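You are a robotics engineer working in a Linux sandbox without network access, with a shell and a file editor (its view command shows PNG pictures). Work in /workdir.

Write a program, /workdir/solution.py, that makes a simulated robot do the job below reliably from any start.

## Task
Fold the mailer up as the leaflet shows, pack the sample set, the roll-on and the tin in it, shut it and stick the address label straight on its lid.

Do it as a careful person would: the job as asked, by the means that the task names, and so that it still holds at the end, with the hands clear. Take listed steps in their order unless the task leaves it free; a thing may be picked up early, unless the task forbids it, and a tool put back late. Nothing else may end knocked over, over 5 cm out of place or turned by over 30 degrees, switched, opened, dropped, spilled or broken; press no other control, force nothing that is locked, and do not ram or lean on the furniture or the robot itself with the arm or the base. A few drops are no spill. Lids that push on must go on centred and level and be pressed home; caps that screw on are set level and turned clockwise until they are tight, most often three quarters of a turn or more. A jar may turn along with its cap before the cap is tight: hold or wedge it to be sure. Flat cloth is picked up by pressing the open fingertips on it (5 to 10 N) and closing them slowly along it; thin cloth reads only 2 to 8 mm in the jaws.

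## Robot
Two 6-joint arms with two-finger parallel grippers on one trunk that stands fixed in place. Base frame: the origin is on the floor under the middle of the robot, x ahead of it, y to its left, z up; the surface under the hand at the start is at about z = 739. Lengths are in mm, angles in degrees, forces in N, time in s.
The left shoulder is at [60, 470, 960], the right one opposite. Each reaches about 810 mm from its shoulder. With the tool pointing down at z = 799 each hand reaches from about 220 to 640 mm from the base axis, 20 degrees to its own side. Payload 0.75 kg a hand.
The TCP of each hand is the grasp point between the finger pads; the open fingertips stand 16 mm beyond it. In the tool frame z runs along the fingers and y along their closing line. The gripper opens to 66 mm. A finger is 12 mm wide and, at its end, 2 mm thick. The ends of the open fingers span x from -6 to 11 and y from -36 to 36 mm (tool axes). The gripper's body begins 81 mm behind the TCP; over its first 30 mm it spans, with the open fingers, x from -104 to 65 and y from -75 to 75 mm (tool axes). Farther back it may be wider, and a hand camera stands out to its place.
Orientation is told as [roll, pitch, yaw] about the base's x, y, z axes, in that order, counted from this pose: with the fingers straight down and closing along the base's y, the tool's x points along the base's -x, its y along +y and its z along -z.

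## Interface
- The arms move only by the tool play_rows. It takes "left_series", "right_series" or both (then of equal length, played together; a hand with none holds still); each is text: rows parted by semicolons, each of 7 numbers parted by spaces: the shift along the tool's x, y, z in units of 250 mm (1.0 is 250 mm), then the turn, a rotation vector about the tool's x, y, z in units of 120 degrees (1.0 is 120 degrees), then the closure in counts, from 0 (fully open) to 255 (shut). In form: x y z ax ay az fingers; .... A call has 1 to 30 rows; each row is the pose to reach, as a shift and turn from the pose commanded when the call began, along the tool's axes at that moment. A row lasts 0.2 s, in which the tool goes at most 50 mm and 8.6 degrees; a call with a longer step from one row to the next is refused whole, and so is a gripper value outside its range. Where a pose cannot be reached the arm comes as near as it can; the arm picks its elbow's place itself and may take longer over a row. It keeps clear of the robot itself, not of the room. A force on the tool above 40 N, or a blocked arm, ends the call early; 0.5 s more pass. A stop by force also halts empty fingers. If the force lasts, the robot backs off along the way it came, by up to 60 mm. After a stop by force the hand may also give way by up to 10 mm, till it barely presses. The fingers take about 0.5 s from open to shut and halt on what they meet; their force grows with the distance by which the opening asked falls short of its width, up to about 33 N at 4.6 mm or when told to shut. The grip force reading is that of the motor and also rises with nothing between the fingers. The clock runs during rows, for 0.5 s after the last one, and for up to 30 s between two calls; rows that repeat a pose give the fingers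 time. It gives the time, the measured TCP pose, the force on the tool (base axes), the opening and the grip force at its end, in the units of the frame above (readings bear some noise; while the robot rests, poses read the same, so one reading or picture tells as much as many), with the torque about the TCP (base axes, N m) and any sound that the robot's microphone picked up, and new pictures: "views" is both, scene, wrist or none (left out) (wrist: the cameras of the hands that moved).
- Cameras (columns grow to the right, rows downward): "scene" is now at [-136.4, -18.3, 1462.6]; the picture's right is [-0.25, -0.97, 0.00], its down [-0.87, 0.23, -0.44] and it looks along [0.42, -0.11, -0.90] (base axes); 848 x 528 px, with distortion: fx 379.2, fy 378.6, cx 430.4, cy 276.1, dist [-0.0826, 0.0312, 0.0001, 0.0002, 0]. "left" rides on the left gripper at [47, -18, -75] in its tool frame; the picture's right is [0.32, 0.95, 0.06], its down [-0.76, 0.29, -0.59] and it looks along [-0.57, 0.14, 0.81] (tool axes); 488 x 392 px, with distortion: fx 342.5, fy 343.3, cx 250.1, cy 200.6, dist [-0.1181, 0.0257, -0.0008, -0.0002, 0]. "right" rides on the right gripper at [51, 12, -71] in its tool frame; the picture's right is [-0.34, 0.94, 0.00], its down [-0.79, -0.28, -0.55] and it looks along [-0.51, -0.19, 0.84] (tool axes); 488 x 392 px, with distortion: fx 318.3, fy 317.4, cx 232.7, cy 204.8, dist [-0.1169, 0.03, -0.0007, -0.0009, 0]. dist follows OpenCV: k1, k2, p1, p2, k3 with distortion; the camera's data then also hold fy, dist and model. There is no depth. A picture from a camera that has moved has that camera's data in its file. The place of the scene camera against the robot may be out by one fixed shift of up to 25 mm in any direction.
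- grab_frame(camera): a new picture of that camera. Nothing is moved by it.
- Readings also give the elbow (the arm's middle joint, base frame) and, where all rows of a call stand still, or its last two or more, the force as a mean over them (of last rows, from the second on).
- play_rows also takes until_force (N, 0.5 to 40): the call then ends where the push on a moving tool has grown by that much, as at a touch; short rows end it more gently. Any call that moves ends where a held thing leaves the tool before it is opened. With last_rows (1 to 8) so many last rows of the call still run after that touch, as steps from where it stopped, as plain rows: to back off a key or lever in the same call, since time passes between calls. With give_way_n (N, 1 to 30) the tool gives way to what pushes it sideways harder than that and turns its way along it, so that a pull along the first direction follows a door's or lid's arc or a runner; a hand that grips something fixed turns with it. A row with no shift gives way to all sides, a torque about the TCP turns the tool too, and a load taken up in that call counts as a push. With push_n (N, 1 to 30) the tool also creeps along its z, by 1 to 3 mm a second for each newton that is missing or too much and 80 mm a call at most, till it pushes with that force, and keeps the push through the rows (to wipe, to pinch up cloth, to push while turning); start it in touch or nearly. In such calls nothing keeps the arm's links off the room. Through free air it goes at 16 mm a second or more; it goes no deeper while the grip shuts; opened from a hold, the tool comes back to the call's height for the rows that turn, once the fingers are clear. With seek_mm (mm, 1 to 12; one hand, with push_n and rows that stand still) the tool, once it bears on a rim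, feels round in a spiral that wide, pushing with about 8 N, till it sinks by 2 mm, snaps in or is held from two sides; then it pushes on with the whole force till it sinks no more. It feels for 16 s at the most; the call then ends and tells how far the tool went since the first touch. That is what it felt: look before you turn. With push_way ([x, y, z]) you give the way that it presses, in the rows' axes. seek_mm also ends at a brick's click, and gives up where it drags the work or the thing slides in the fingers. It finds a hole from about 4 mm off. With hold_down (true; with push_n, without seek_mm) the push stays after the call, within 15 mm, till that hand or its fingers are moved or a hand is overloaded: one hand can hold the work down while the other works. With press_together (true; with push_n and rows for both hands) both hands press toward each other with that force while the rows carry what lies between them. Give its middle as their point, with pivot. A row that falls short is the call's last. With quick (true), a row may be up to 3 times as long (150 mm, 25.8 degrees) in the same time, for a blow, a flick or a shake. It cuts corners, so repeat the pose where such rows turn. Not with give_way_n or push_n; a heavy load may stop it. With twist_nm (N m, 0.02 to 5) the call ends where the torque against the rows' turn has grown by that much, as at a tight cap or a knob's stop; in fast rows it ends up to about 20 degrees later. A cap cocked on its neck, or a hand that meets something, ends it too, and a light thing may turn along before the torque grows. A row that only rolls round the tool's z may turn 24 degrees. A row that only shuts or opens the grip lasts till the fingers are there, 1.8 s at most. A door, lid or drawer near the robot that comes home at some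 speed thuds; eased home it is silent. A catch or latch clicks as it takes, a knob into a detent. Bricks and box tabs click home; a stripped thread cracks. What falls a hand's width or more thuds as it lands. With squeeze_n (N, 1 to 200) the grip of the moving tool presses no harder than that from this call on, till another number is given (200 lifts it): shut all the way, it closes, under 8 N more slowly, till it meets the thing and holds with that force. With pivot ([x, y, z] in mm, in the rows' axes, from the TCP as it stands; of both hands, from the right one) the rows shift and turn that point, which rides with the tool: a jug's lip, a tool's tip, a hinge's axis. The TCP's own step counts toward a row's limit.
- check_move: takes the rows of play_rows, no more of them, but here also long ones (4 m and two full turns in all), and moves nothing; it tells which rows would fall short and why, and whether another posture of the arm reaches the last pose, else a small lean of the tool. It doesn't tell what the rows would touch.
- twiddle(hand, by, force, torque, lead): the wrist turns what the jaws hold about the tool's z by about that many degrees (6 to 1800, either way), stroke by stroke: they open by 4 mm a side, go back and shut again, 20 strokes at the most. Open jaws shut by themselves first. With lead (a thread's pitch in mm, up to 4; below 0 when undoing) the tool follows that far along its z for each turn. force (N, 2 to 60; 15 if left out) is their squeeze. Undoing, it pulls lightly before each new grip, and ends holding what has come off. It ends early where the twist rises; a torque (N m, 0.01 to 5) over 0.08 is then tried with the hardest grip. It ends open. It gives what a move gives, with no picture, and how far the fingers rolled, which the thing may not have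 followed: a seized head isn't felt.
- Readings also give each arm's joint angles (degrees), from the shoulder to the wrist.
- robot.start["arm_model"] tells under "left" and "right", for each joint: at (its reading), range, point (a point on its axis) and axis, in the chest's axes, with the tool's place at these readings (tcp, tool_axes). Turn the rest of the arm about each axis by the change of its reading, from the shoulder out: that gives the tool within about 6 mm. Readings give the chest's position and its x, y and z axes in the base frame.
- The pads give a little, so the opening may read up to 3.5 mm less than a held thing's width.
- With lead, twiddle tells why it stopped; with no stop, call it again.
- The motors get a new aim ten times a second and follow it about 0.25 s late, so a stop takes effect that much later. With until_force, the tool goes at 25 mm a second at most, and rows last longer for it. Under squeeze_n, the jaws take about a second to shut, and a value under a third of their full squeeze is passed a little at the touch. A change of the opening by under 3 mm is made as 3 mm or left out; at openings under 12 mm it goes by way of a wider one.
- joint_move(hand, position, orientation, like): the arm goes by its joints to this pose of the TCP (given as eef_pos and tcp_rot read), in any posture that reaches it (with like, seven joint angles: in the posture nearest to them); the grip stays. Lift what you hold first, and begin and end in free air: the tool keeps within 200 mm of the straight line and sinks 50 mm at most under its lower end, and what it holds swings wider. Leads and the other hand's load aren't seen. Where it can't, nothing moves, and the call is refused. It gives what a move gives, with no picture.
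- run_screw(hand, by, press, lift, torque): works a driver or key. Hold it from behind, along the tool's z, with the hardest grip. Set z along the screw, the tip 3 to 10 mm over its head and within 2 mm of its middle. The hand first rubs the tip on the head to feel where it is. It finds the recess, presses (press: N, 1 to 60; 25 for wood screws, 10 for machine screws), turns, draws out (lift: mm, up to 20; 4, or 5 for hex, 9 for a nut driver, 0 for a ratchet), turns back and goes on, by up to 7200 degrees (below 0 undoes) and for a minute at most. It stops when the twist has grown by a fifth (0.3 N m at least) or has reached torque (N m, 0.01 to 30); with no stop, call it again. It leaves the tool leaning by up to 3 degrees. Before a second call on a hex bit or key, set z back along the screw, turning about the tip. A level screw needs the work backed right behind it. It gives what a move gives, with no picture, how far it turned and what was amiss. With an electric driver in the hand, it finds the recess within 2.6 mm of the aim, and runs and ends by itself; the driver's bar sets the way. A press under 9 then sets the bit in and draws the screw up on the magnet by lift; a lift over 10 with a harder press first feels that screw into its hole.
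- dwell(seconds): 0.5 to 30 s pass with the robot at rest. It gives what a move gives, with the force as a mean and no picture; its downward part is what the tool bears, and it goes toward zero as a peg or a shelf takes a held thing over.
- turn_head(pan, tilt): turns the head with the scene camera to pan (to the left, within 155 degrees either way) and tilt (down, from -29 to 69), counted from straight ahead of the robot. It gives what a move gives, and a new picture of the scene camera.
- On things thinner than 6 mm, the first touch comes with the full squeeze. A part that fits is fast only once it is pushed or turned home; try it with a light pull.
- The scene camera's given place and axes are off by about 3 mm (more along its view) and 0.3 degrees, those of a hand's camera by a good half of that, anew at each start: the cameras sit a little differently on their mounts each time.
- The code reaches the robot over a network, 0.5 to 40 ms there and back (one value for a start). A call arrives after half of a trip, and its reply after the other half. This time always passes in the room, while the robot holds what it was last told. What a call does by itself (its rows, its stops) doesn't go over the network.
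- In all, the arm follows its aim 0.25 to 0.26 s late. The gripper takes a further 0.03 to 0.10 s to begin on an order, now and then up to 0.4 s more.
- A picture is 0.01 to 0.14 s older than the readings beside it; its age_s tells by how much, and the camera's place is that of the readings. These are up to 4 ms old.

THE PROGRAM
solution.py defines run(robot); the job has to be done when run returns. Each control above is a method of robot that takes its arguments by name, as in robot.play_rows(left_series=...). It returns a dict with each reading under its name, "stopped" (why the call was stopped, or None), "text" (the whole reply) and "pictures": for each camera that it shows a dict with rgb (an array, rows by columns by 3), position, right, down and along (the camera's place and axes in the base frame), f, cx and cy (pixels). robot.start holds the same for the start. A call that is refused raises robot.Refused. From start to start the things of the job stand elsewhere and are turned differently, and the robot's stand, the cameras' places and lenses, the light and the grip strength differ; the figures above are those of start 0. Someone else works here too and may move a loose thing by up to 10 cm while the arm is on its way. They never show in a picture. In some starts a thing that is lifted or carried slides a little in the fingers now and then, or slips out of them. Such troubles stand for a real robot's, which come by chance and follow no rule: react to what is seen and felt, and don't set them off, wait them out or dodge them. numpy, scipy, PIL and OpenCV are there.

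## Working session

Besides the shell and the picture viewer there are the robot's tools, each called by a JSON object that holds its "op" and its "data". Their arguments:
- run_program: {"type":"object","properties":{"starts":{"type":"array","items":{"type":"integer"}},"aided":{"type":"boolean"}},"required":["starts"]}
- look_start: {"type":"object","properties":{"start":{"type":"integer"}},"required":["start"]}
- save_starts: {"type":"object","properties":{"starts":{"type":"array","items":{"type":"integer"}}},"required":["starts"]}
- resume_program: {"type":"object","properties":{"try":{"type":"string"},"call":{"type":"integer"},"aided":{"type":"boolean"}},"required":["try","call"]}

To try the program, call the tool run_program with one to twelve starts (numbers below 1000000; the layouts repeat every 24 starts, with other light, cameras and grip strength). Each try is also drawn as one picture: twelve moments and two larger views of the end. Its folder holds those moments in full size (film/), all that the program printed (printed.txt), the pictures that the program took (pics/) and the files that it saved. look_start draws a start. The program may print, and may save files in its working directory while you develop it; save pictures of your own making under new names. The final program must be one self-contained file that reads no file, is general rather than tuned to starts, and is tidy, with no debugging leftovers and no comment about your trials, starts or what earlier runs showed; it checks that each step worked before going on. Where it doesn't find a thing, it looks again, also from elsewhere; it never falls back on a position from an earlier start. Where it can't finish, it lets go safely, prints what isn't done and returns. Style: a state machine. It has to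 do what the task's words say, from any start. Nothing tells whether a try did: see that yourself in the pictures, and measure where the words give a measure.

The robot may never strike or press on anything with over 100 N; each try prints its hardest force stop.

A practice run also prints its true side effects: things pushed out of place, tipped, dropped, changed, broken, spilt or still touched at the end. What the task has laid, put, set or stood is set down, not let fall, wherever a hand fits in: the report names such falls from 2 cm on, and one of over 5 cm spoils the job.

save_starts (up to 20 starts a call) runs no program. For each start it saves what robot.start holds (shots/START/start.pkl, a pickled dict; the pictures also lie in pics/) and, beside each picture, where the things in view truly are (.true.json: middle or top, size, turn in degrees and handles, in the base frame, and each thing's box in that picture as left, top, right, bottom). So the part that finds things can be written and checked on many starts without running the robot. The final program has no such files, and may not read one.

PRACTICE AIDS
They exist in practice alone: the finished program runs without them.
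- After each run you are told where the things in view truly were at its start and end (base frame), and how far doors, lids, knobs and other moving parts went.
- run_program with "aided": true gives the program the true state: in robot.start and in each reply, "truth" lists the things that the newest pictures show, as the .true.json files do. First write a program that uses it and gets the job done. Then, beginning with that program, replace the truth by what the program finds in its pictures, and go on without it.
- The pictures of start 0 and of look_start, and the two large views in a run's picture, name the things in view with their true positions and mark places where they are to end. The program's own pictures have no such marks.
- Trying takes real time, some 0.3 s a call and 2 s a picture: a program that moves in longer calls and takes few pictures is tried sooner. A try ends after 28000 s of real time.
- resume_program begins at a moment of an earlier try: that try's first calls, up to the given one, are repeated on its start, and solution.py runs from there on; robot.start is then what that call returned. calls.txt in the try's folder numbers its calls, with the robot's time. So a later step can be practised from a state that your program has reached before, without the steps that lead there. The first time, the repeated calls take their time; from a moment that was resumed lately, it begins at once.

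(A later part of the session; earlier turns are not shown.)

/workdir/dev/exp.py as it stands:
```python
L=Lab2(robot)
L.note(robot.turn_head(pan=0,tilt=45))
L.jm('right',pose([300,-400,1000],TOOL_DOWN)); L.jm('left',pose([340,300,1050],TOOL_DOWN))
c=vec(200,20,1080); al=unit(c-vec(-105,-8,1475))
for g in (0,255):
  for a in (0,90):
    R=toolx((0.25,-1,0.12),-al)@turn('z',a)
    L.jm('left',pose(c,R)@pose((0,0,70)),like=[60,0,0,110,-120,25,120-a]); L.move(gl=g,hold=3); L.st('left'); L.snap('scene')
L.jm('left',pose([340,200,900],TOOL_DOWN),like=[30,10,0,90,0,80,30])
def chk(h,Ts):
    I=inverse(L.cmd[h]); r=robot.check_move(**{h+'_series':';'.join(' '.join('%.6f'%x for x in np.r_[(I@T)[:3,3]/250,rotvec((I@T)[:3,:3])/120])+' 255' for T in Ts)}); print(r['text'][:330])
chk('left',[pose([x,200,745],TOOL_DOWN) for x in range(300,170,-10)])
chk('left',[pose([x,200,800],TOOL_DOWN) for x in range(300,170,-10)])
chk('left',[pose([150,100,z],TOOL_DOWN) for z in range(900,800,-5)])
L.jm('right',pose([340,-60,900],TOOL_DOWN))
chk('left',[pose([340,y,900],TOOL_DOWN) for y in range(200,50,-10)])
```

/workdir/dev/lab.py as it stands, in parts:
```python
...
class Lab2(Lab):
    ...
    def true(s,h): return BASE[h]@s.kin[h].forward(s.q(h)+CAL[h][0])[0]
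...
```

View /workdir/pics/m.png

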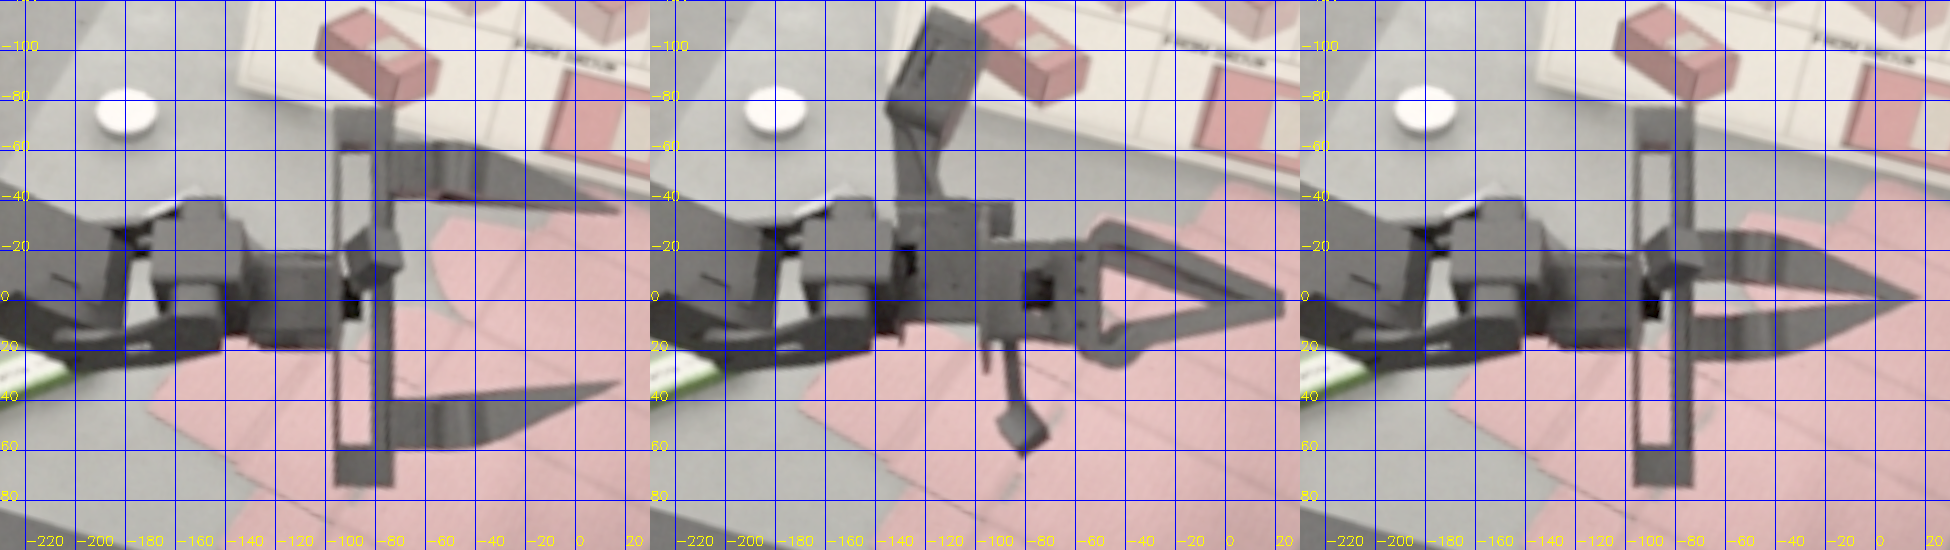

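```bash
cd /workdir; ls; ls dev runs; cat solution.py
```

```text
dev
pics
runs
shots
solution.py
start0
dev:
__pycache__
blank.py
cal0.pkl
core.py
exp.py
lab.py
last
loader.py
mont.py
t1.py
t2.py
t3.py
t4.py
t5.py
t6.py
t7.py
t8.py

runs:
002_start0
003_start0
004_start0
005_start0
006_start0
007_start0
008_start0
009_start0
010_start0
011_start0
import sys, traceback
sys.path.insert(0,'/workdir/dev')
def run(robot):
    env={'robot':robot}
    out=open('out.txt','w',buffering=1); old=sys.stdout; sys.stdout=out
    src=open('/workdir/dev/exp.py').read(); open('exp.py','w').write(src)
    try: exec(compile('from lab import *;np.set_printoptions(suppress=True,precision=2,linewidth=200)\n'+src,'exp','exec'),env)
    except Exception: traceback.print_exc(file=out)
    sys.stdout=old
```

```bash
cd /workdir/dev; cat core.py; cat lab.py
```

```text
import math
import time

import cv2
import numpy as np
from scipy.optimize import least_squares
from scipy.spatial.transform import Rotation

SIDES = {"left": 1, "right": -1}
TOOL_DOWN = np.diag([-1.0, 1.0, -1.0])
FULL_OPENING = 66.0


# ---------------------------------------------------------------- geometry

def vec(*values):
    return np.array(values, float)


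def unit(v):
    v = np.asarray(v, float)
    return v / np.linalg.norm(v)


def turn(axis, degrees):
    if isinstance(axis, str):
        axis = np.eye(3)["xyz".index(axis)]
    return Rotation.from_rotvec(unit(axis) * math.radians(degrees)).as_matrix()


def pose(position=(0, 0, 0), axes=None):
    T = np.eye(4)
    T[:3, 3] = position
    if axes is not None:
        T[:3, :3] = axes
    return T


def inverse(T):
    return pose(-T[:3, :3].T @ T[:3, 3], T[:3, :3].T)


def apply(T, points):
    return np.asarray(points, float) @ T[:3, :3].T + T[:3, 3]


def rotvec(R):
    return Rotation.from_matrix(R).as_rotvec(degrees=True)


def from_rotvec(v):
    return Rotation.from_rotvec(v, degrees=True).as_matrix()


def blend(A, B, t):
    swing = rotvec(A[:3, :3].T @ B[:3, :3])
    return pose(A[:3, 3] * (1 - t) + B[:3, 3] * t, A[:3, :3] @ from_rotvec(swing * t))


def gap(A, B):
    """Distance (mm) and angle (degrees) between two poses."""
    return np.linalg.norm(A[:3, 3] - B[:3, 3]), np.linalg.norm(rotvec(A[:3, :3].T @ B[:3, :3]))


def wrap(degrees, period=360.0):
    return (degrees + period / 2) % period - period / 2


def read_pose(reply, side):
    axes = Rotation.from_euler("xyz", reply[side + "_tcp_rot"], degrees=True).as_matrix()
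    return pose(reply[side + "_eef_pos"], axes @ TOOL_DOWN)


class Picture:
    """One camera picture with its lens and its place."""

    def __init__(self, data):
        self.rgb = np.ascontiguousarray(data["rgb"], dtype=np.uint8)
        self.K = np.array([[data["f"], 0, data["cx"]], [0, data.get("fy", data["f"]), data["cy"]], [0, 0, 1.0]])
        self.dist = np.array(data.get("dist", np.zeros(5)), float)
        axes = np.column_stack([data["right"], data["down"], data["along"]])
        self.T = pose(data["position"], Rotation.from_matrix(axes).as_matrix())

    def project(self, points, T=None):
        p = apply(inverse(self.T if T is None else T), points)
        z = np.maximum(p[..., 2], 1.0)
        x, y = p[..., 0] / z, p[..., 1] / z
        k1, k2, p1, p2, _ = self.dist
        r2 = np.minimum(x * x + y * y, 3.0)
        g = 1 + k1 * r2 + k2 * r2 * r2
        xd = x * g + 2 * p1 * x * y + p2 * (r2 + 2 * x * x)
        yd = y * g + p1 * (r2 + 2 * y * y) + 2 * p2 * x * y
        return np.stack([self.K[0, 0] * xd + self.K[0, 2], self.K[1, 1] * yd + self.K[1, 2]], -1)

    def rays(self, pixels):
        pixels = np.asarray(pixels, float)
        stop = (cv2.TERM_CRITERIA_COUNT, 20, 0)
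        n = cv2.undistortPointsIter(pixels.reshape(-1, 1, 2), self.K, self.dist, None, None, stop).reshape(-1, 2)
        rays = np.column_stack([n, np.ones(len(n))]) @ self.T[:3, :3].T
        return rays.reshape(pixels.shape[:-1] + (3,))

    def on_level(self, pixels, z):
        rays = self.rays(pixels)
        return self.T[:3, 3] + rays * ((z - self.T[2, 3]) / rays[..., 2:])

    def flatten(self, plane, xs, ys):
        """The picture laid onto the xy plane of a frame (rows follow x), and where it is valid."""
        gx, gy = np.meshgrid(xs, ys, indexing="ij")
        points = apply(plane, np.stack([gx, gy, np.zeros_like(gx)], -1))
        px = self.project(points).astype(np.float32)
        flat = cv2.remap(self.rgb, px[..., 0], px[..., 1], cv2.INTER_LINEAR)
        return flat, self.holds(px) & ((points - self.T[:3, 3]) @ self.T[:3, 2] > 20)

    def holds(self, px, margin=1):
        h, w = self.rgb.shape[:2]
        return (px[..., 0] >= margin) & (px[..., 0] <= w - 1 - margin) & (px[..., 1] >= margin) & (px[..., 1] <= h - 1 - margin)


class Kinematics:
    """One arm's joints, from the model that the robot gives."""

    def __init__(self, start, side):
        model = start["arm_model"][side]
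        chest = pose(start["chest position"], Rotation.from_matrix(np.array(start["chest axes"]).T).as_matrix())
        self.used = [i for i, (lo, hi) in enumerate(model["range"]) if hi > lo]
        self.at = np.array(model["at"])[self.used]
        self.range = np.array(model["range"])[self.used]
        self.points = apply(chest, np.array(model["point"])[self.used])
        self.axes = np.array([unit(chest[:3, :3] @ model["axis"][i]) for i in self.used])
        self.tool = chest @ pose(model["tcp"], Rotation.from_matrix(np.array(model["tool_axes"]).T).as_matrix())

    def forward(self, q):
        """The tool's pose, and each joint's point and axis."""
        M = np.eye(4)
        points, axes = [], []
        for point, axis, angle in zip(self.points, self.axes, np.radians(q - self.at)):
            points.append(apply(M, point))
            axes.append(M[:3, :3] @ axis)
            R = cv2.Rodrigues(axis * angle)[0]
            M = M @ pose(point - R @ point, R)
        return M @ self.tool, np.array(points), np.array(axes)

    def solve(self, T, q):
        """Joint angles near q for a tool pose, and by how much they miss it."""
        q = np.array(q, float)
        for _ in range(60):
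            now, points, axes = self.forward(q)
            miss = np.r_[T[:3, 3] - now[:3, 3], 200 * cv2.Rodrigues(T[:3, :3] @ now[:3, :3].T)[0].ravel()]
            if np.linalg.norm(miss) < 0.05:
                break
            J = np.vstack([np.cross(axes, now[:3, 3] - points).T, 200 * axes.T])
            step = np.degrees(np.linalg.solve(J.T @ J + 30 * np.eye(len(q)), J.T @ miss))
            q = np.clip(q + step * min(1, 20 / np.abs(step).max()), *self.range.T)
        return q, np.linalg.norm(miss)
# exploration helpers (development only)
from core import *
import pickle, os
def tool(zdir, ydir):
    z=unit(zdir); y=np.array(ydir,float); y=unit(y-z*(y@z)); return np.column_stack([np.cross(y,z),y,z])
def toolx(zdir, xdir):
    z=unit(zdir); x=np.array(xdir,float); x=unit(x-z*(x@z)); return np.column_stack([x,np.cross(z,x),z])
class Lab:
    def __init__(s, robot):
        s.robot=robot; s.r=robot.start; s.n=0; s.truth={}
        s.cmd={h:read_pose(s.r,h) for h in SIDES}; s.grip={h:0 for h in SIDES}
        s.kin={h:Kinematics(robot.start,h) for h in SIDES} if 'arm_model' in robot.start else None
        s.note(s.r)
    def note(s,r):
        if 'left_eef_pos' in r: s.r=r
        s.fresh=set()
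        for t in r.get('truth',[]): s.truth[t['name']]=t; s.fresh.add(t['name'])
        if r.get('stopped'): print('STOPPED',r['stopped'])
        return r
    def at(s,h): return read_pose(s.r,h)
    def jm(s,h,T,like=None):
        e=Rotation.from_matrix(T[:3,:3]@TOOL_DOWN).as_euler('xyz',degrees=True)
        kw={} if like is None else dict(like=list(like))
        s.note(s.robot.joint_move(hand=h,position=[float(x) for x in T[:3,3]],orientation=[float(x) for x in e],**kw)); s.cmd[h]=T.copy()
    def move(s,left=None,right=None,gl=None,gr=None,speed=200,hold=0,**kw):
        paths={h:(p if isinstance(p,list) else [p]) for h,p in (('left',left),('right',right)) if p is not None}
        for h,g in (('left',gl),('right',gr)):
            if g is not None:
                s.grip[h]=g; paths.setdefault(h,[s.cmd[h]])
        N=max(len(p) for p in paths.values())
        for p in paths.values(): p+= [p[-1]]*(N-len(p))
        rows={h:[] for h in paths}; last=dict(s.cmd)
        for i in range(N):
            n=1
            for h in paths:
                d,a=gap(last[h],paths[h][i]); n=max(n,math.ceil(d/(speed*.2)),math.ceil(a/8.3))
            for h in paths:
                rows[h]+=[blend(last[h],paths[h][i],(k+1)/n) for k in range(n)]; last[h]=paths[h][i]
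        for h in rows: rows[h]+=[rows[h][-1]]*hold
        M=len(next(iter(rows.values())))
        for a in range(0,M,30):
            args={}
            for h in rows:
                I=inverse(s.cmd[h]); txt=[]
                for T in rows[h][a:a+30]:
                    D=I@T; txt.append(' '.join('%.6f'%x for x in np.r_[D[:3,3]/250,rotvec(D[:3,:3])/120])+' %d'%s.grip[h])
                args[h+'_series']=';'.join(txt)
            r=s.note(s.robot.play_rows(**args,**kw))
            with open('motion.pkl','ab') as f: pickle.dump(dict(before=dict(s.cmd),rows={h:rows[h][a:a+30] for h in rows},r={k:v for k,v in r.items() if k not in('pictures','truth','text')}),f)
            for h in rows: s.cmd[h]=rows[h][a:a+30][-1] if not r['stopped'] else s.at(h)
            ex=[k for k in r if not k.startswith(('left_','right_','chest','head','time','text','truth','pictures','stopped','stops')) and 'allow a turn' not in k]
            if ex: print('EXTRA',{k:r[k] for k in ex})
            if r['stopped']: break
        return r
    def snap(s,cam,name=None):
        r=s.note(s.robot.grab_frame(camera=cam)); d=r['pictures'][cam]; s.n+=1
        name=name or f'{s.n:03d}_{cam}'
        pickle.dump(dict(pic=d,cam=cam,r={k:v for k,v in s.r.items() if k!='pictures'},cmd=dict(s.cmd),truth=dict(s.truth)),open(f'k_{name}.pkl','wb'))
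        cv2.imwrite(f'k_{name}.png',d['rgb'][...,::-1]); return Picture(d)
    def box(s):
        m=s.truth['mailer']; return pose([m['centre'][0],m['centre'][1],m['foot_top_z'][0]],turn('z',m['yaw']+90))
    def st(s,h):
        T=s.at(h); c=s.cmd[h]
        print(h,'at',T[:3,3].round(1),'err',(T[:3,3]-c[:3,3]).round(1),rotvec(T[:3,:3]@c[:3,:3].T).round(1),'F',s.r[h+'_force'],'op',s.r[h+'_opening'],'q',np.delete(s.r[h+'_joint angles'],2).round().astype(int).tolist())
    def ang(s):
        m=s.truth['mailer']
        print('t',s.r['time_s'],m['centre'],m['yaw'],m['tilt'],' '.join(''.join(w[0] for w in n.split()[1:])+':%d'%round(t['now']) for n,t in s.truth.items() if 'now' in t and n in s.fresh and abs(t['now'])>0.6))

    def tip(s,h,B,off=(0,0,16)):
        I=inverse(B); return '%s tip %s cmd %s F %s'%(h[0],apply(I@s.at(h),off).round(1),apply(I@s.cmd[h],off).round(1),(I[:3,:3]@s.r[h+'_force']).round(0))
    def shift(s,h,d,**kw): return s.move(**{h:pose(d)@s.cmd[h]},**kw)
    def settle(s,h,T,n=2):
        s.move(**{h:T})
        for i in range(n): s.shift(h,T[:3,3]-s.at(h)[:3,3])
    def down(s,h,f=6,step=2):
        f0=None
        for i in range(30):
            s.shift(h,(0,0,-step)); fz=s.r[h+'_force'][2]
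            if i==1: f0=fz
            if f0 is not None and fz>min(f0,4)+f: break

FRIC=vec(.32,.55,.53,.3,.2,.35); COMP=vec(.8,.2,.28,.7,1.0,5.0)
def loads(k,q):
    now,P,A=k.forward(q)
    arm=lambda p,n: np.array([np.cross(A[j],p-P[j])[2]/1000*(j<=n) for j in range(6)])
    J=np.cross(A,now[:3,3]-P)/1000
    return arm(P[4],2),arm(now[:3,3],5),J
def sag(k,q):
    w,t,J=loads(k,q); g=(w+t)/2
    return g*vec(0,3.15,2.45,3,1.6,0)+vec(0,.28,.1,0,0,0),J,vec(.32,0,.36,.3,.2,.35)+abs(g)*vec(0,1.8,.75,0,0,0)
CAL={'left':(vec(-0.18,0.24,-0.24,0.61,0.76,0.56),vec(-1.88,0.2,-2.5,0.37,-0.06,0.04)),'right':(vec(-0.07,-0.62,0.73,-1.3,1.73,-1.97),vec(-3.71,-6.01,1.76,0.14,-0.09,-0.05))}
B0=pose([309,-64,739.3],turn('z',-14))
BASE={h:B0@inverse(B0@pose(c[1][:3],from_rotvec(c[1][3:]))) for h,c in CAL.items()}
class Lab2(Lab):
    def __init__(s,robot):
        super().__init__(robot); s.aim=dict(s.cmd); s.F={h:np.zeros(3) for h in SIDES}
    def q(s,h): return s.kin[h].solve(s.at(h),np.delete(s.r[h+'_joint angles'],2))[0]
    def true(s,h): return BASE[h]@s.kin[h].forward(s.q(h)+CAL[h][0])[0]
    def jm(s,h,T,like=None): super().jm(h,T,like); s.aim[h]=T
    def go(s,left=None,right=None,speed=200,Fl=None,Fr=None,**kw):
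        paths={h:(p if isinstance(p,list) else [p]) for h,p in (('left',left),('right',right)) if p is not None}
        N=max(len(p) for p in paths.values())
        for p in paths.values(): p+= [p[-1]]*(N-len(p))
        Fs={h:np.broadcast_to(np.zeros(3) if F is None else np.array(F,float),(N,3)) for h,F in (('left',Fl),('right',Fr))}
        rows={h:[] for h in paths}; last=dict(s.aim); lf=dict(s.F)
        for i in range(N):
            n=1
            for h in paths:
                d,a=gap(last[h],paths[h][i]); n=max(n,math.ceil(d/(min(speed,160)*.2)),math.ceil(a/6.5))
            for h in paths:
                rows[h]+=[(blend(last[h],paths[h][i],(k+1)/n),lf[h]+(Fs[h][i]-lf[h])*(k+1)/n) for k in range(n)]; last[h]=paths[h][i]; lf[h]=Fs[h][i]
        out={}
        for h in rows:
            k=s.kin[h]; q=s.q(h); g,J,FRIC=sag(k,q); st=np.clip((k.solve(s.cmd[h],q)[0]-g-COMP*(J@s.F[h])-q)/FRIC,-1,1); out[h]=[]; e0=COMP*(J@s.F[h])
            for T,F in rows[h]:
                q2,e=k.solve(inverse(BASE[h])@T,q); q2=q2-CAL[h][0]
                if e>1: raise RuntimeError(f'reach {h} {T[:3,3]} {q2} {e}')
                g,J,FRIC=sag(k,q2); e1=COMP*(J@F); st=np.clip(st+(q2-q+e1-e0)/.12,-1,1); q=q2; e0=e1
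                out[h].append(k.forward(np.clip(q+g+e1+FRIC*st,k.range[:,0]+1,k.range[:,1]-1))[0])
            s.aim[h]=last[h]; s.F[h]=lf[h]
        r=s.move(**out,speed=249,**kw)
        if r['stopped']:
            for h in rows: s.aim[h]=s.true(h); s.F[h]=np.zeros(3)
        return r
    def by(s,h,d,**kw): return s.go(**{h:pose(d)@s.aim[h]},**kw)
    def tip(s,h,B,off=(0,0,16)):
        I=inverse(B); a=apply(I@s.true(h),off); return '%s tip %s err %s F %s'%(h[0],a.round(1),(a-apply(I@s.aim[h],off)).round(1),(I[:3,:3]@s.r[h+'_force']).round(0))
    def land(s,h,step=2):
        for i in range(20):
            z=s.at(h)[2,3]; s.by(h,(0,0,-step))
            if i>0 and z-s.at(h)[2,3]<step*.35 and s.r[h+'_force'][2]>5: break
        s.aim[h]=s.aim[h].copy(); s.aim[h][2,3]=s.true(h)[2,3]

def recs(f):
    with open(f,'rb') as g:
        while True:
            try: yield pickle.load(g)
            except EOFError: return
def resume(robot,run):
    if 'arm_model' not in robot.start: robot.start['arm_model']=pickle.load(open('/workdir/shots/0/start.pkl','rb'))['arm_model']
    L=Lab2(robot)
    for d in recs(f'/workdir/runs/{run}/motion.pkl'):
        if d['r']['time_s']>robot.start['time_s']+.01: break
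        L.cmd=dict(d['before']); L.cmd.update({h:v[-1] for h,v in d['rows'].items()})
    for h in SIDES: L.grip[h]=255 if L.r[h+'_opening']<6 else 0
    return L
```

```bash
cd /workdir/dev; cat blank.py; cat t6.py; cat exp.py
```

```text
from core import *
from scipy.ndimage import map_coordinates
CARD = 3.0
HALF_OUTLINE = [(308.8, 0), (308.8, 58), (306.5, 67), (302, 75), (296, 80), (288, 82.4), (244, 82.6), (242, 87),
                (216, 149), (181, 149), (166, 139.5), (153, 128.3), (142.7, 116.3), (134.5, 101), (131, 87), (128, 95), (127, 123),
                (112, 150), (61.5, 150), (60.3, 152), (60.3, 169), (56, 170), (54, 246), (-54, 246), (-56, 170), (-60.3, 169), (-60.3, 152),
                (-61.5, 150), (-112, 150), (-127, 123), (-128, 95), (-129.8, 94), (-129.8, 12), (-122, 6), (-120.5, 0)]
OUTLINE = np.array(HALF_OUTLINE + [(u, -v) for u, v in HALF_OUTLINE[-2:0:-1]], float)
def pinkness(rgb):
    a=cv2.GaussianBlur(rgb.astype(np.float32),(0,0),0.8)
    return (a[...,0]-a[...,1])/(a[...,0]+a[...,1]+30)
def samples(step=5):
    P=[];N=[];I=[]
    for i,(a,b) in enumerate(zip(OUTLINE,np.roll(OUTLINE,-1,0))):
        L=np.linalg.norm(b-a)
        if L<6: continue
        n=max(1,int(L/step)); d=(b-a)/L
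        for k in range(n): P.append(a+(b-a)*(k+.5)/n); N.append([d[1],-d[0]]); I.append(i)
    return np.array(P),np.array(N),np.array(I)
def lines(step=6):
    P=[];N=[]
    segs=[((u,-80),(u,80)) for u in (-58.8,58.8,129.8,244.3)]
    for s in (1,-1): segs+=[((-15,s*98.3),(15,s*98.3)),((66,s*95),(122,s*95)),((-66,s*95),(-122,s*95)),((140,s*87),(230,s*87)),((22,s*91.5),(41,s*91.5)),((-22,s*91.5),(-41,s*91.5))]
    I=[]
    for i,(a,b) in enumerate(np.array(segs,float)):
        L=np.linalg.norm(b-a); n=max(1,int(L/step)); d=(b-a)/L
        for k in range(n): P.append(a+(b-a)*(k+.5)/n); N.append([d[1],-d[0]]); I.append(100+i)
    return np.array(P),np.array(N),np.array(I)
def nudge(T,x): return T@pose(x[:3],from_rotvec(x[3:]))
def fit_cam(p,C,dbg=None,coarse=45):
    """C: camera pose in the blank frame (guess)."""
    pk=pinkness(p.rgb); g=cv2.GaussianBlur(p.rgb.astype(np.float32).mean(2),(0,0),0.8)
    dark=cv2.dilate(cv2.morphologyEx((g<60).astype(np.uint8),cv2.MORPH_OPEN,np.ones((7,7))),np.ones((9,9)))>0
    v=pk[~dark]; hi=np.percentile(v,97); lo=min(np.percentile(v,10),hi-.1); th=(hi+lo)/2
    m=np.where(dark,0,np.where(pk>th,1,-1)).astype(np.float32)
    P,N,I=samples(); h,w=pk.shape
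    if coarse:
        best=(-1e9,)
        for roll in (-4.5,-3,-1.5,0,1.5,3,4.5):
          for rx in (-4,0,4):
           for ry in (-4,0,4):
            C2=nudge(C,vec(0,0,0,rx,ry,roll))
            yy,xx=np.mgrid[-16:h+16:4,-16:w+16:4]; q=Picture.__new__(Picture); q.__dict__=dict(p.__dict__); q.T=C2
            pts=q.on_level(np.stack([xx,yy],-1),3); M=np.zeros((1000,1000),np.uint8); cv2.fillPoly(M,[(OUTLINE+500).round().astype(np.int32)],1)
            t=cv2.remap(M,(pts[...,0]+500).astype(np.float32),(pts[...,1]+500).astype(np.float32),0).astype(np.float32)*2-1
            sc=cv2.matchTemplate(t,m[::4,::4].copy(),cv2.TM_CCORR); _,mx,_,(ix,iy)=cv2.minMaxLoc(sc)
            if mx>best[0]: best=(mx,nudge(C2,vec(0,0,0,-np.degrees((iy*4-16)/p.K[0,0]),np.degrees((ix*4-16)/p.K[0,0]),0)))
        C=best[1]
    P2,N2,I2=lines()
    for R in (14,10,6,4,3):
        obs=[]
        for kind,(PP,NN,II) in enumerate(((P,N,I),(P2,N2,I2))):
            facing=((C[:2,3]-PP)*NN).sum(1)>0
            X=np.column_stack([PP,np.where(facing&(kind==0),1.5,3.0)]); a=p.project(X,C)
            t=p.project(X+np.column_stack([-NN[:,1],NN[:,0],0*NN[:,0]]),C)-a; n=np.column_stack([t[:,1],-t[:,0]]); n/=np.linalg.norm(n,axis=1)[:,None]+1e-9
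            o=p.project(X+np.column_stack([NN,0*NN[:,0]]),C)-a; n*=np.sign((o*n).sum(1))[:,None]
            s=np.arange(-R,R+.1,.25); q=a[:,None]+n[:,None]*s[None,:,None]
            at=lambda im,d:map_coordinates(im,[(q+n[:,None]*d)[...,1],(q+n[:,None]*d)[...,0]],order=1,mode='nearest')
            if kind==0: sc=(at(pk,-1)-at(pk,1))/(hi-lo)/.25
            else:
                wd=np.maximum(4*np.linalg.norm(o,axis=1),2)[:,None,None]; gg=cv2.GaussianBlur(g,(0,0),max(.5,float(np.median(wd))/3))
                sc=((at(gg,-wd)+at(gg,wd))/2/at(gg,0)-1)/.03
            k=sc.argmax(1); ok=(sc.max(1)>1)&(k>0)&(k<len(s)-1); e=q[np.arange(len(k)),k]
            ok&=p.holds(e,4)&(map_coordinates(dark.astype(float),[e[:,1],e[:,0]],order=0)<.5)&(apply(inverse(C),X)[:,2]>30)
            obs.append((X[ok],e[ok],n[ok],II[ok],np.linalg.norm(o,axis=1)[ok]))
        X,e,n,ii,sca=[np.concatenate(z) for z in zip(*obs)]
        f=lambda x:np.r_[((p.project(X,nudge(C,x))-e)*n).sum(1),x[:3]/15,x[3:]/5]
        r=least_squares(f,np.zeros(6),loss='cauchy',f_scale=R/5); C=nudge(C,r.x)
    if dbg is not None:
        im=p.rgb[...,::-1].copy()
        for q in p.project(np.column_stack([P,0*P[:,0]+3]),C): cv2.circle(im,tuple(int(round(v)) for v in np.clip(q,-999,999)),1,(255,0,0),-1)
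        for q in e: cv2.circle(im,tuple(int(round(v)) for v in q),1,(0,255,0),-1)
        cv2.imwrite(dbg,im)
    return C,(ii,-r.fun[:-6]/sca,X,e,n)
from lab import *
from blank import *
import glob,json
np.set_printoptions(suppress=True,precision=2,linewidth=200)
st=pickle.load(open('../shots/0/start.pkl','rb')); K={h:Kinematics(st,h) for h in SIDES}
B=pose([309,-64,739.3],turn('z',-14))
R=pickle.load(open('cal0.pkl','rb'))
fs=sorted(glob.glob('../runs/007_start0/k_c*.pkl'))
for h in SIDES:
  k=K[h]; S=[]; ST=[]
  for r,f in zip(R,fs):
    if r[0]!=h: continue
    d=pickle.load(open(f,'rb')); S.append(r); ST.append(np.clip((k.solve(d['cmd'][h],r[3])[0]-r[3]-sag(k,r[3])[0])/FRIC*2,-1,1))
  LD=[loads(k,r[3]) for r in S]
  def g6(q):
    now,P,A=k.forward(q); return np.array([np.cross(A[j],apply(now,[-15,0,-110])-P[j])[2]/1000 for j in range(6)])
  GS=[np.tanh(g6(r[3])/vec(1,.01,.01,.01,.01,.003)) for r in S]
  for mode in ((0,0,0),(1,0,0),(1,1,0),(1,1,1)):
    def true(x,i):
        return k.forward(S[i][3]+x[:6]+mode[0]*x[24:30]*ST[i]+mode[1]*x[30:36]*GS[i]+mode[2]*x[6:12]*LD[i][1])[0]
    def cam(x,i): return inverse(nudge(B,x[18:24]))@true(x,i)@nudge(inverse(S[i][2])@S[i][1].T,x[12:18])
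    def f(x): return np.concatenate([((r[1].project(r[4],cam(x,i))-r[5])*r[6]).sum(1)*.15 for i,r in enumerate(S)]+[x[:6]/3,x[6:12]/10,x[12:15]/1.5,x[15:18]/.2,x[18:21]/5,x[21:23]/.3,x[23:24]/.3,x[24:]/1])
    o=least_squares(f,np.zeros(36),loss='soft_l1'); x=o.x; print(h,mode,'px %.2f'%(np.median(abs(o.fun[:-36]))/.15),'off',x[:6],'mount',x[12:15],'base',x[18:24],'\n    st',x[24:30],'gs',x[30:],'flex',x[6:12])
# friction model
for h in SIDES:
  k=K[h]; D=[]
  for f in ('006_start0/free.pkl','007_start0/motion.pkl'):
   for d in recs('../runs/'+f):
    if h not in d['rows'] or d['r'][h+'_eef_pos'][2]<775: continue
    r=d['r']; q=np.delete(r[h+'_joint angles'],2); qm,_=k.solve(read_pose(r,h),q); rows=[d['before'][h]]+d['rows'][h]
    qc,e=k.solve(rows[-1],q); qp,_=k.solve(rows[-2],q); w,t,J=loads(k,qm); D.append((qc-qm,qc-qp,w,t))
  dq,v,w,t=[np.array(x) for x in zip(*D)]
  for j in (1,2):
    for sg in (1,-1):
      m=v[:,j]*sg>1.0; g=(w[m,j]+t[m,j])/2; x=np.polyfit(g,dq[m,j],1); print(h,j,sg,m.sum(),x,(np.polyval(x,g)-dq[m,j]).std().round(2),g.min().round(2),g.max().round(2))
L=Lab2(robot)
L.note(robot.turn_head(pan=0,tilt=45))
L.jm('right',pose([300,-400,1000],TOOL_DOWN)); L.jm('left',pose([340,300,1050],TOOL_DOWN))
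c=vec(200,20,1080); al=unit(c-vec(-105,-8,1475))
for g in (0,255):
  for a in (0,90):
    R=toolx((0.25,-1,0.12),-al)@turn('z',a)
    L.jm('left',pose(c,R)@pose((0,0,70)),like=[60,0,0,110,-120,25,120-a]); L.move(gl=g,hold=3); L.st('left'); L.snap('scene')
L.jm('left',pose([340,200,900],TOOL_DOWN),like=[30,10,0,90,0,80,30])
def chk(h,Ts):
    I=inverse(L.cmd[h]); r=robot.check_move(**{h+'_series':';'.join(' '.join('%.6f'%x for x in np.r_[(I@T)[:3,3]/250,rotvec((I@T)[:3,:3])/120])+' 255' for T in Ts)}); print(r['text'][:330])
chk('left',[pose([x,200,745],TOOL_DOWN) for x in range(300,170,-10)])
chk('left',[pose([x,200,800],TOOL_DOWN) for x in range(300,170,-10)])
chk('left',[pose([150,100,z],TOOL_DOWN) for z in range(900,800,-5)])
L.jm('right',pose([340,-60,900],TOOL_DOWN))
chk('left',[pose([340,y,900],TOOL_DOWN) for y in range(200,50,-10)])
```

View /workdir/start0/pics/000_scene.png

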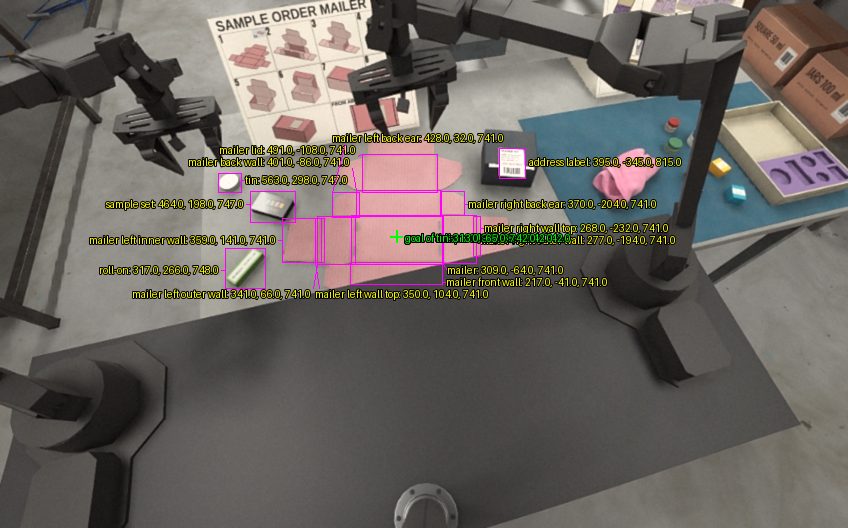

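```bash
cd /workdir; ls pics runs/011_start0 runs/009_start0 shots/0 shots/0/pics; python3 -c "
import json
d=json.load(open('shots/0/pics/000_scene.true.json'))
for t in (d if isinstance(d,list) else d.get('things',d)): print(t)
" | cut -c1-420; cat dev/mont.py
```

```text
pics:
d_001_scene.png
d_002_left.png
d_003_left.png
d_004_left.png
d_005_left.png
d_006_left.png
d_007_left.png
d_008_scene.png
d_009_right.png
d_010_right.png
d_011_right.png
d_012_right.png
d_013_right.png
d_014_right.png
d_015_scene.png
m.png

runs/009_start0:
calls.txt
exp.py
film
film.png
k_001_left.pkl
k_001_left.png
k_002_left.pkl
k_002_left.png
k_003_left.pkl
k_003_left.png
k_004_left.pkl
k_004_left.png
k_005_left.pkl
k_005_left.png
k_006_left.pkl
k_006_left.png
k_007_left.pkl
k_007_left.png
k_008_left.pkl
k_008_left.png
k_009_left.pkl
k_009_left.png
k_010_left.pkl
k_010_left.png
k_011_left.pkl
k_011_left.png
k_012_left.pkl
k_012_left.png
k_013_scene.pkl
k_013_scene.png
k_014_scene.pkl
k_014_scene.png
k_015_scene.pkl
k_015_scene.png
k_016_scene.pkl
k_016_scene.png
k_017_scene.pkl
k_017_scene.png
k_018_scene.pkl
k_018_scene.png
k_019_scene.pkl
k_019_scene.png
k_020_scene.pkl
k_020_scene.png
k_021_scene.pkl
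k_021_scene.png
k_022_scene.pkl
k_022_scene.png
k_023_scene.pkl
k_023_scene.png
motion.pkl
out.txt
pics
printed.txt
solution.py

runs/011_start0:
calls.txt
exp.py
film
film.png
k_001_scene.pkl
k_001_scene.png
k_002_scene.pkl
k_002_scene.png
k_003_scene.pkl
k_003_scene.png
k_004_scene.pkl
k_004_scene.png
motion.pkl
out.txt
pics
printed.txt
solution.py

shots/0:
pics
start.pkl

shots/0/pics:
000_left.json
000_left.png
000_left.true.json
000_right.json
000_right.png
000_right.true.json
000_scene.json
000_scene.png
000_scene.true.json
{'name': 'mailer', 'centre': [309.0, -64.0, 741.0], 'size': [196.0, 118.0, 3.0], 'yaw': -104.0, 'tilt': 0, 'foot_top_z': [739.0, 742.0], 'box': [351, 215, 443, 264]}
{'name': 'sample set', 'centre': [464.0, 198.0, 747.0], 'size': [85.0, 52.0, 16.0], 'yaw': 57.0, 'tilt': 0, 'foot_top_z': [739.0, 755.0], 'box': [250, 191, 295, 222]}
{'name': 'mailer inside', 'top': [313.0, -65.0, 742.0], 'size': [152.0, 91.0], 'yaw': -104.0}
{'name': 'roll-on', 'centre': [317.0, 266.0, 748.0], 'size': [87.0, 29.0, 17.0], 'yaw': -45.0, 'tilt': 0, 'foot_top_z': [739.0, 756.0], 'box': [225, 248, 265, 288]}
{'name': 'tin', 'centre': [563.0, 298.0, 747.0], 'size': [48.0, 48.0, 15.0], 'yaw': 45.0, 'tilt': 0, 'foot_top_z': [739.0, 754.0], 'box': [218, 173, 241, 192]}
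{'name': 'address label', 'centre': [395.0, -345.0, 815.0], 'size': [56.0, 80.0, 0.0], 'yaw': -109.0, 'tilt': 0, 'foot_top_z': [814.0, 815.0], 'box': [499, 148, 525, 178]}
{'name': 'mailer left inner wall', 'centre': [359.0, 141.0, 741.0], 'handles': [[366.0, 168.0, 741.0]], 'moves': 'turns', 'axis': [0.97, -0.24, 0.0], 'pivot': [351.0, 107.0, 741.0], 'now': 0.0, 'shut_open': [90.0, 0.0], 'box': [282, 218, 321, 262]}
{'name': 'mailer left wall top', 'centre': [350.0, 104.0, 741.0], 'moves': 'turns', 'axis': [0.97, -0.24, 0.0], 'pivot': [349.0, 101.0, 741.0], 'now': 0.0, 'shut_open': [90.0, 0.0], 'box': [315, 218, 324, 262]}
{'name': 'mailer back wall', 'centre': [401.0, -86.0, 741.0], 'moves': 'turns', 'axis': [-0.24, -0.97, 0.0], 'pivot': [366.0, -78.0, 741.0], 'now': -0.0, 'shut_open': [90.0, 0.0], 'box': [356, 190, 441, 216]}
{'name': 'mailer right back ear', 'centre': [370.0, -204.0, 741.0], 'handles': [[362.0, -223.0, 741.0]], 'moves': 'turns', 'axis': [-0.97, 0.24, 0.0], 'pivot': [379.0, -179.0, 741.0], 'now': 0.0, 'shut_open': [90.0, 0.0], 'box': [440, 191, 464, 215]}
{'name': 'mailer right outer wall', 'centre': [277.0, -194.0, 741.0], 'moves': 'turns', 'axis': [-0.97, 0.24, 0.0], 'pivot': [285.0, -159.0, 741.0], 'now': -0.0, 'shut_open': [90.0, 0.0], 'box': [442, 215, 476, 263]}
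{'name': 'mailer left outer wall', 'centre': [341.0, 66.0, 741.0], 'moves': 'turns', 'axis': [0.97, -0.24, 0.0], 'pivot': [332.0, 32.0, 741.0], 'now': -0.0, 'shut_open': [90.0, 0.0], 'box': [317, 216, 355, 264]}
{'name': 'mailer right wall top', 'centre': [268.0, -232.0, 741.0], 'moves': 'turns', 'axis': [-0.97, 0.24, 0.0], 'pivot': [268.0, -228.0, 741.0], 'now': 0.0, 'shut_open': [90.0, 0.0], 'box': [473, 216, 480, 256]}
{'name': 'mailer front wall', 'centre': [217.0, -41.0, 741.0], 'moves': 'turns', 'axis': [0.24, 0.97, 0.0], 'pivot': [252.0, -50.0, 741.0], 'now': 0.0, 'shut_open': [90.0, 0.0], 'box': [350, 262, 442, 284]}
{'name': 'mailer lid', 'centre': [491.0, -108.0, 741.0], 'moves': 'turns', 'axis': [-0.24, -0.97, 0.0], 'pivot': [435.0, -95.0, 741.0], 'now': -0.0, 'shut_open': [90.0, 0.0], 'box': [362, 154, 437, 192]}
{'name': 'mailer left back ear', 'centre': [428.0, 32.0, 741.0], 'handles': [[429.0, 53.0, 741.0]], 'moves': 'turns', 'axis': [0.97, -0.24, 0.0], 'pivot': [424.0, 6.0, 741.0], 'now': 0.0, 'shut_open': [90.0, 0.0], 'box': [332, 192, 359, 217]}
import sys, cv2, numpy as np, os
# usage: mont.py cols width files...
cols=int(sys.argv[1]); w=int(sys.argv[2]); ims=[]
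for f in sys.argv[3:]:
    crop=None
    if '@' in f: f,c=f.split('@'); crop=[int(x) for x in c.split(',')]
    a=cv2.imread(f)
    if crop is None and os.environ.get('CROP') and a.shape[1]>700: crop=[int(x) for x in os.environ['CROP'].split(',')]
    if crop: a=a[crop[1]:crop[3],crop[0]:crop[2]]
    a=cv2.resize(a,(w,int(a.shape[0]*w/a.shape[1])),interpolation=cv2.INTER_AREA if w<a.shape[1] else cv2.INTER_CUBIC)
    cv2.putText(a,os.path.basename(f)[:-4],(3,14),0,0.5,(0,255,255),1); ims.append(a)
h=max(a.shape[0] for a in ims)
ims=[np.pad(a,((0,h-a.shape[0]),(0,0),(0,0))) for a in ims]
while len(ims)%cols: ims.append(ims[0]*0)
cv2.imwrite('/workdir/pics/m.png',np.vstack([np.hstack(ims[i:i+cols]) for i in range(0,len(ims),cols)]))
```

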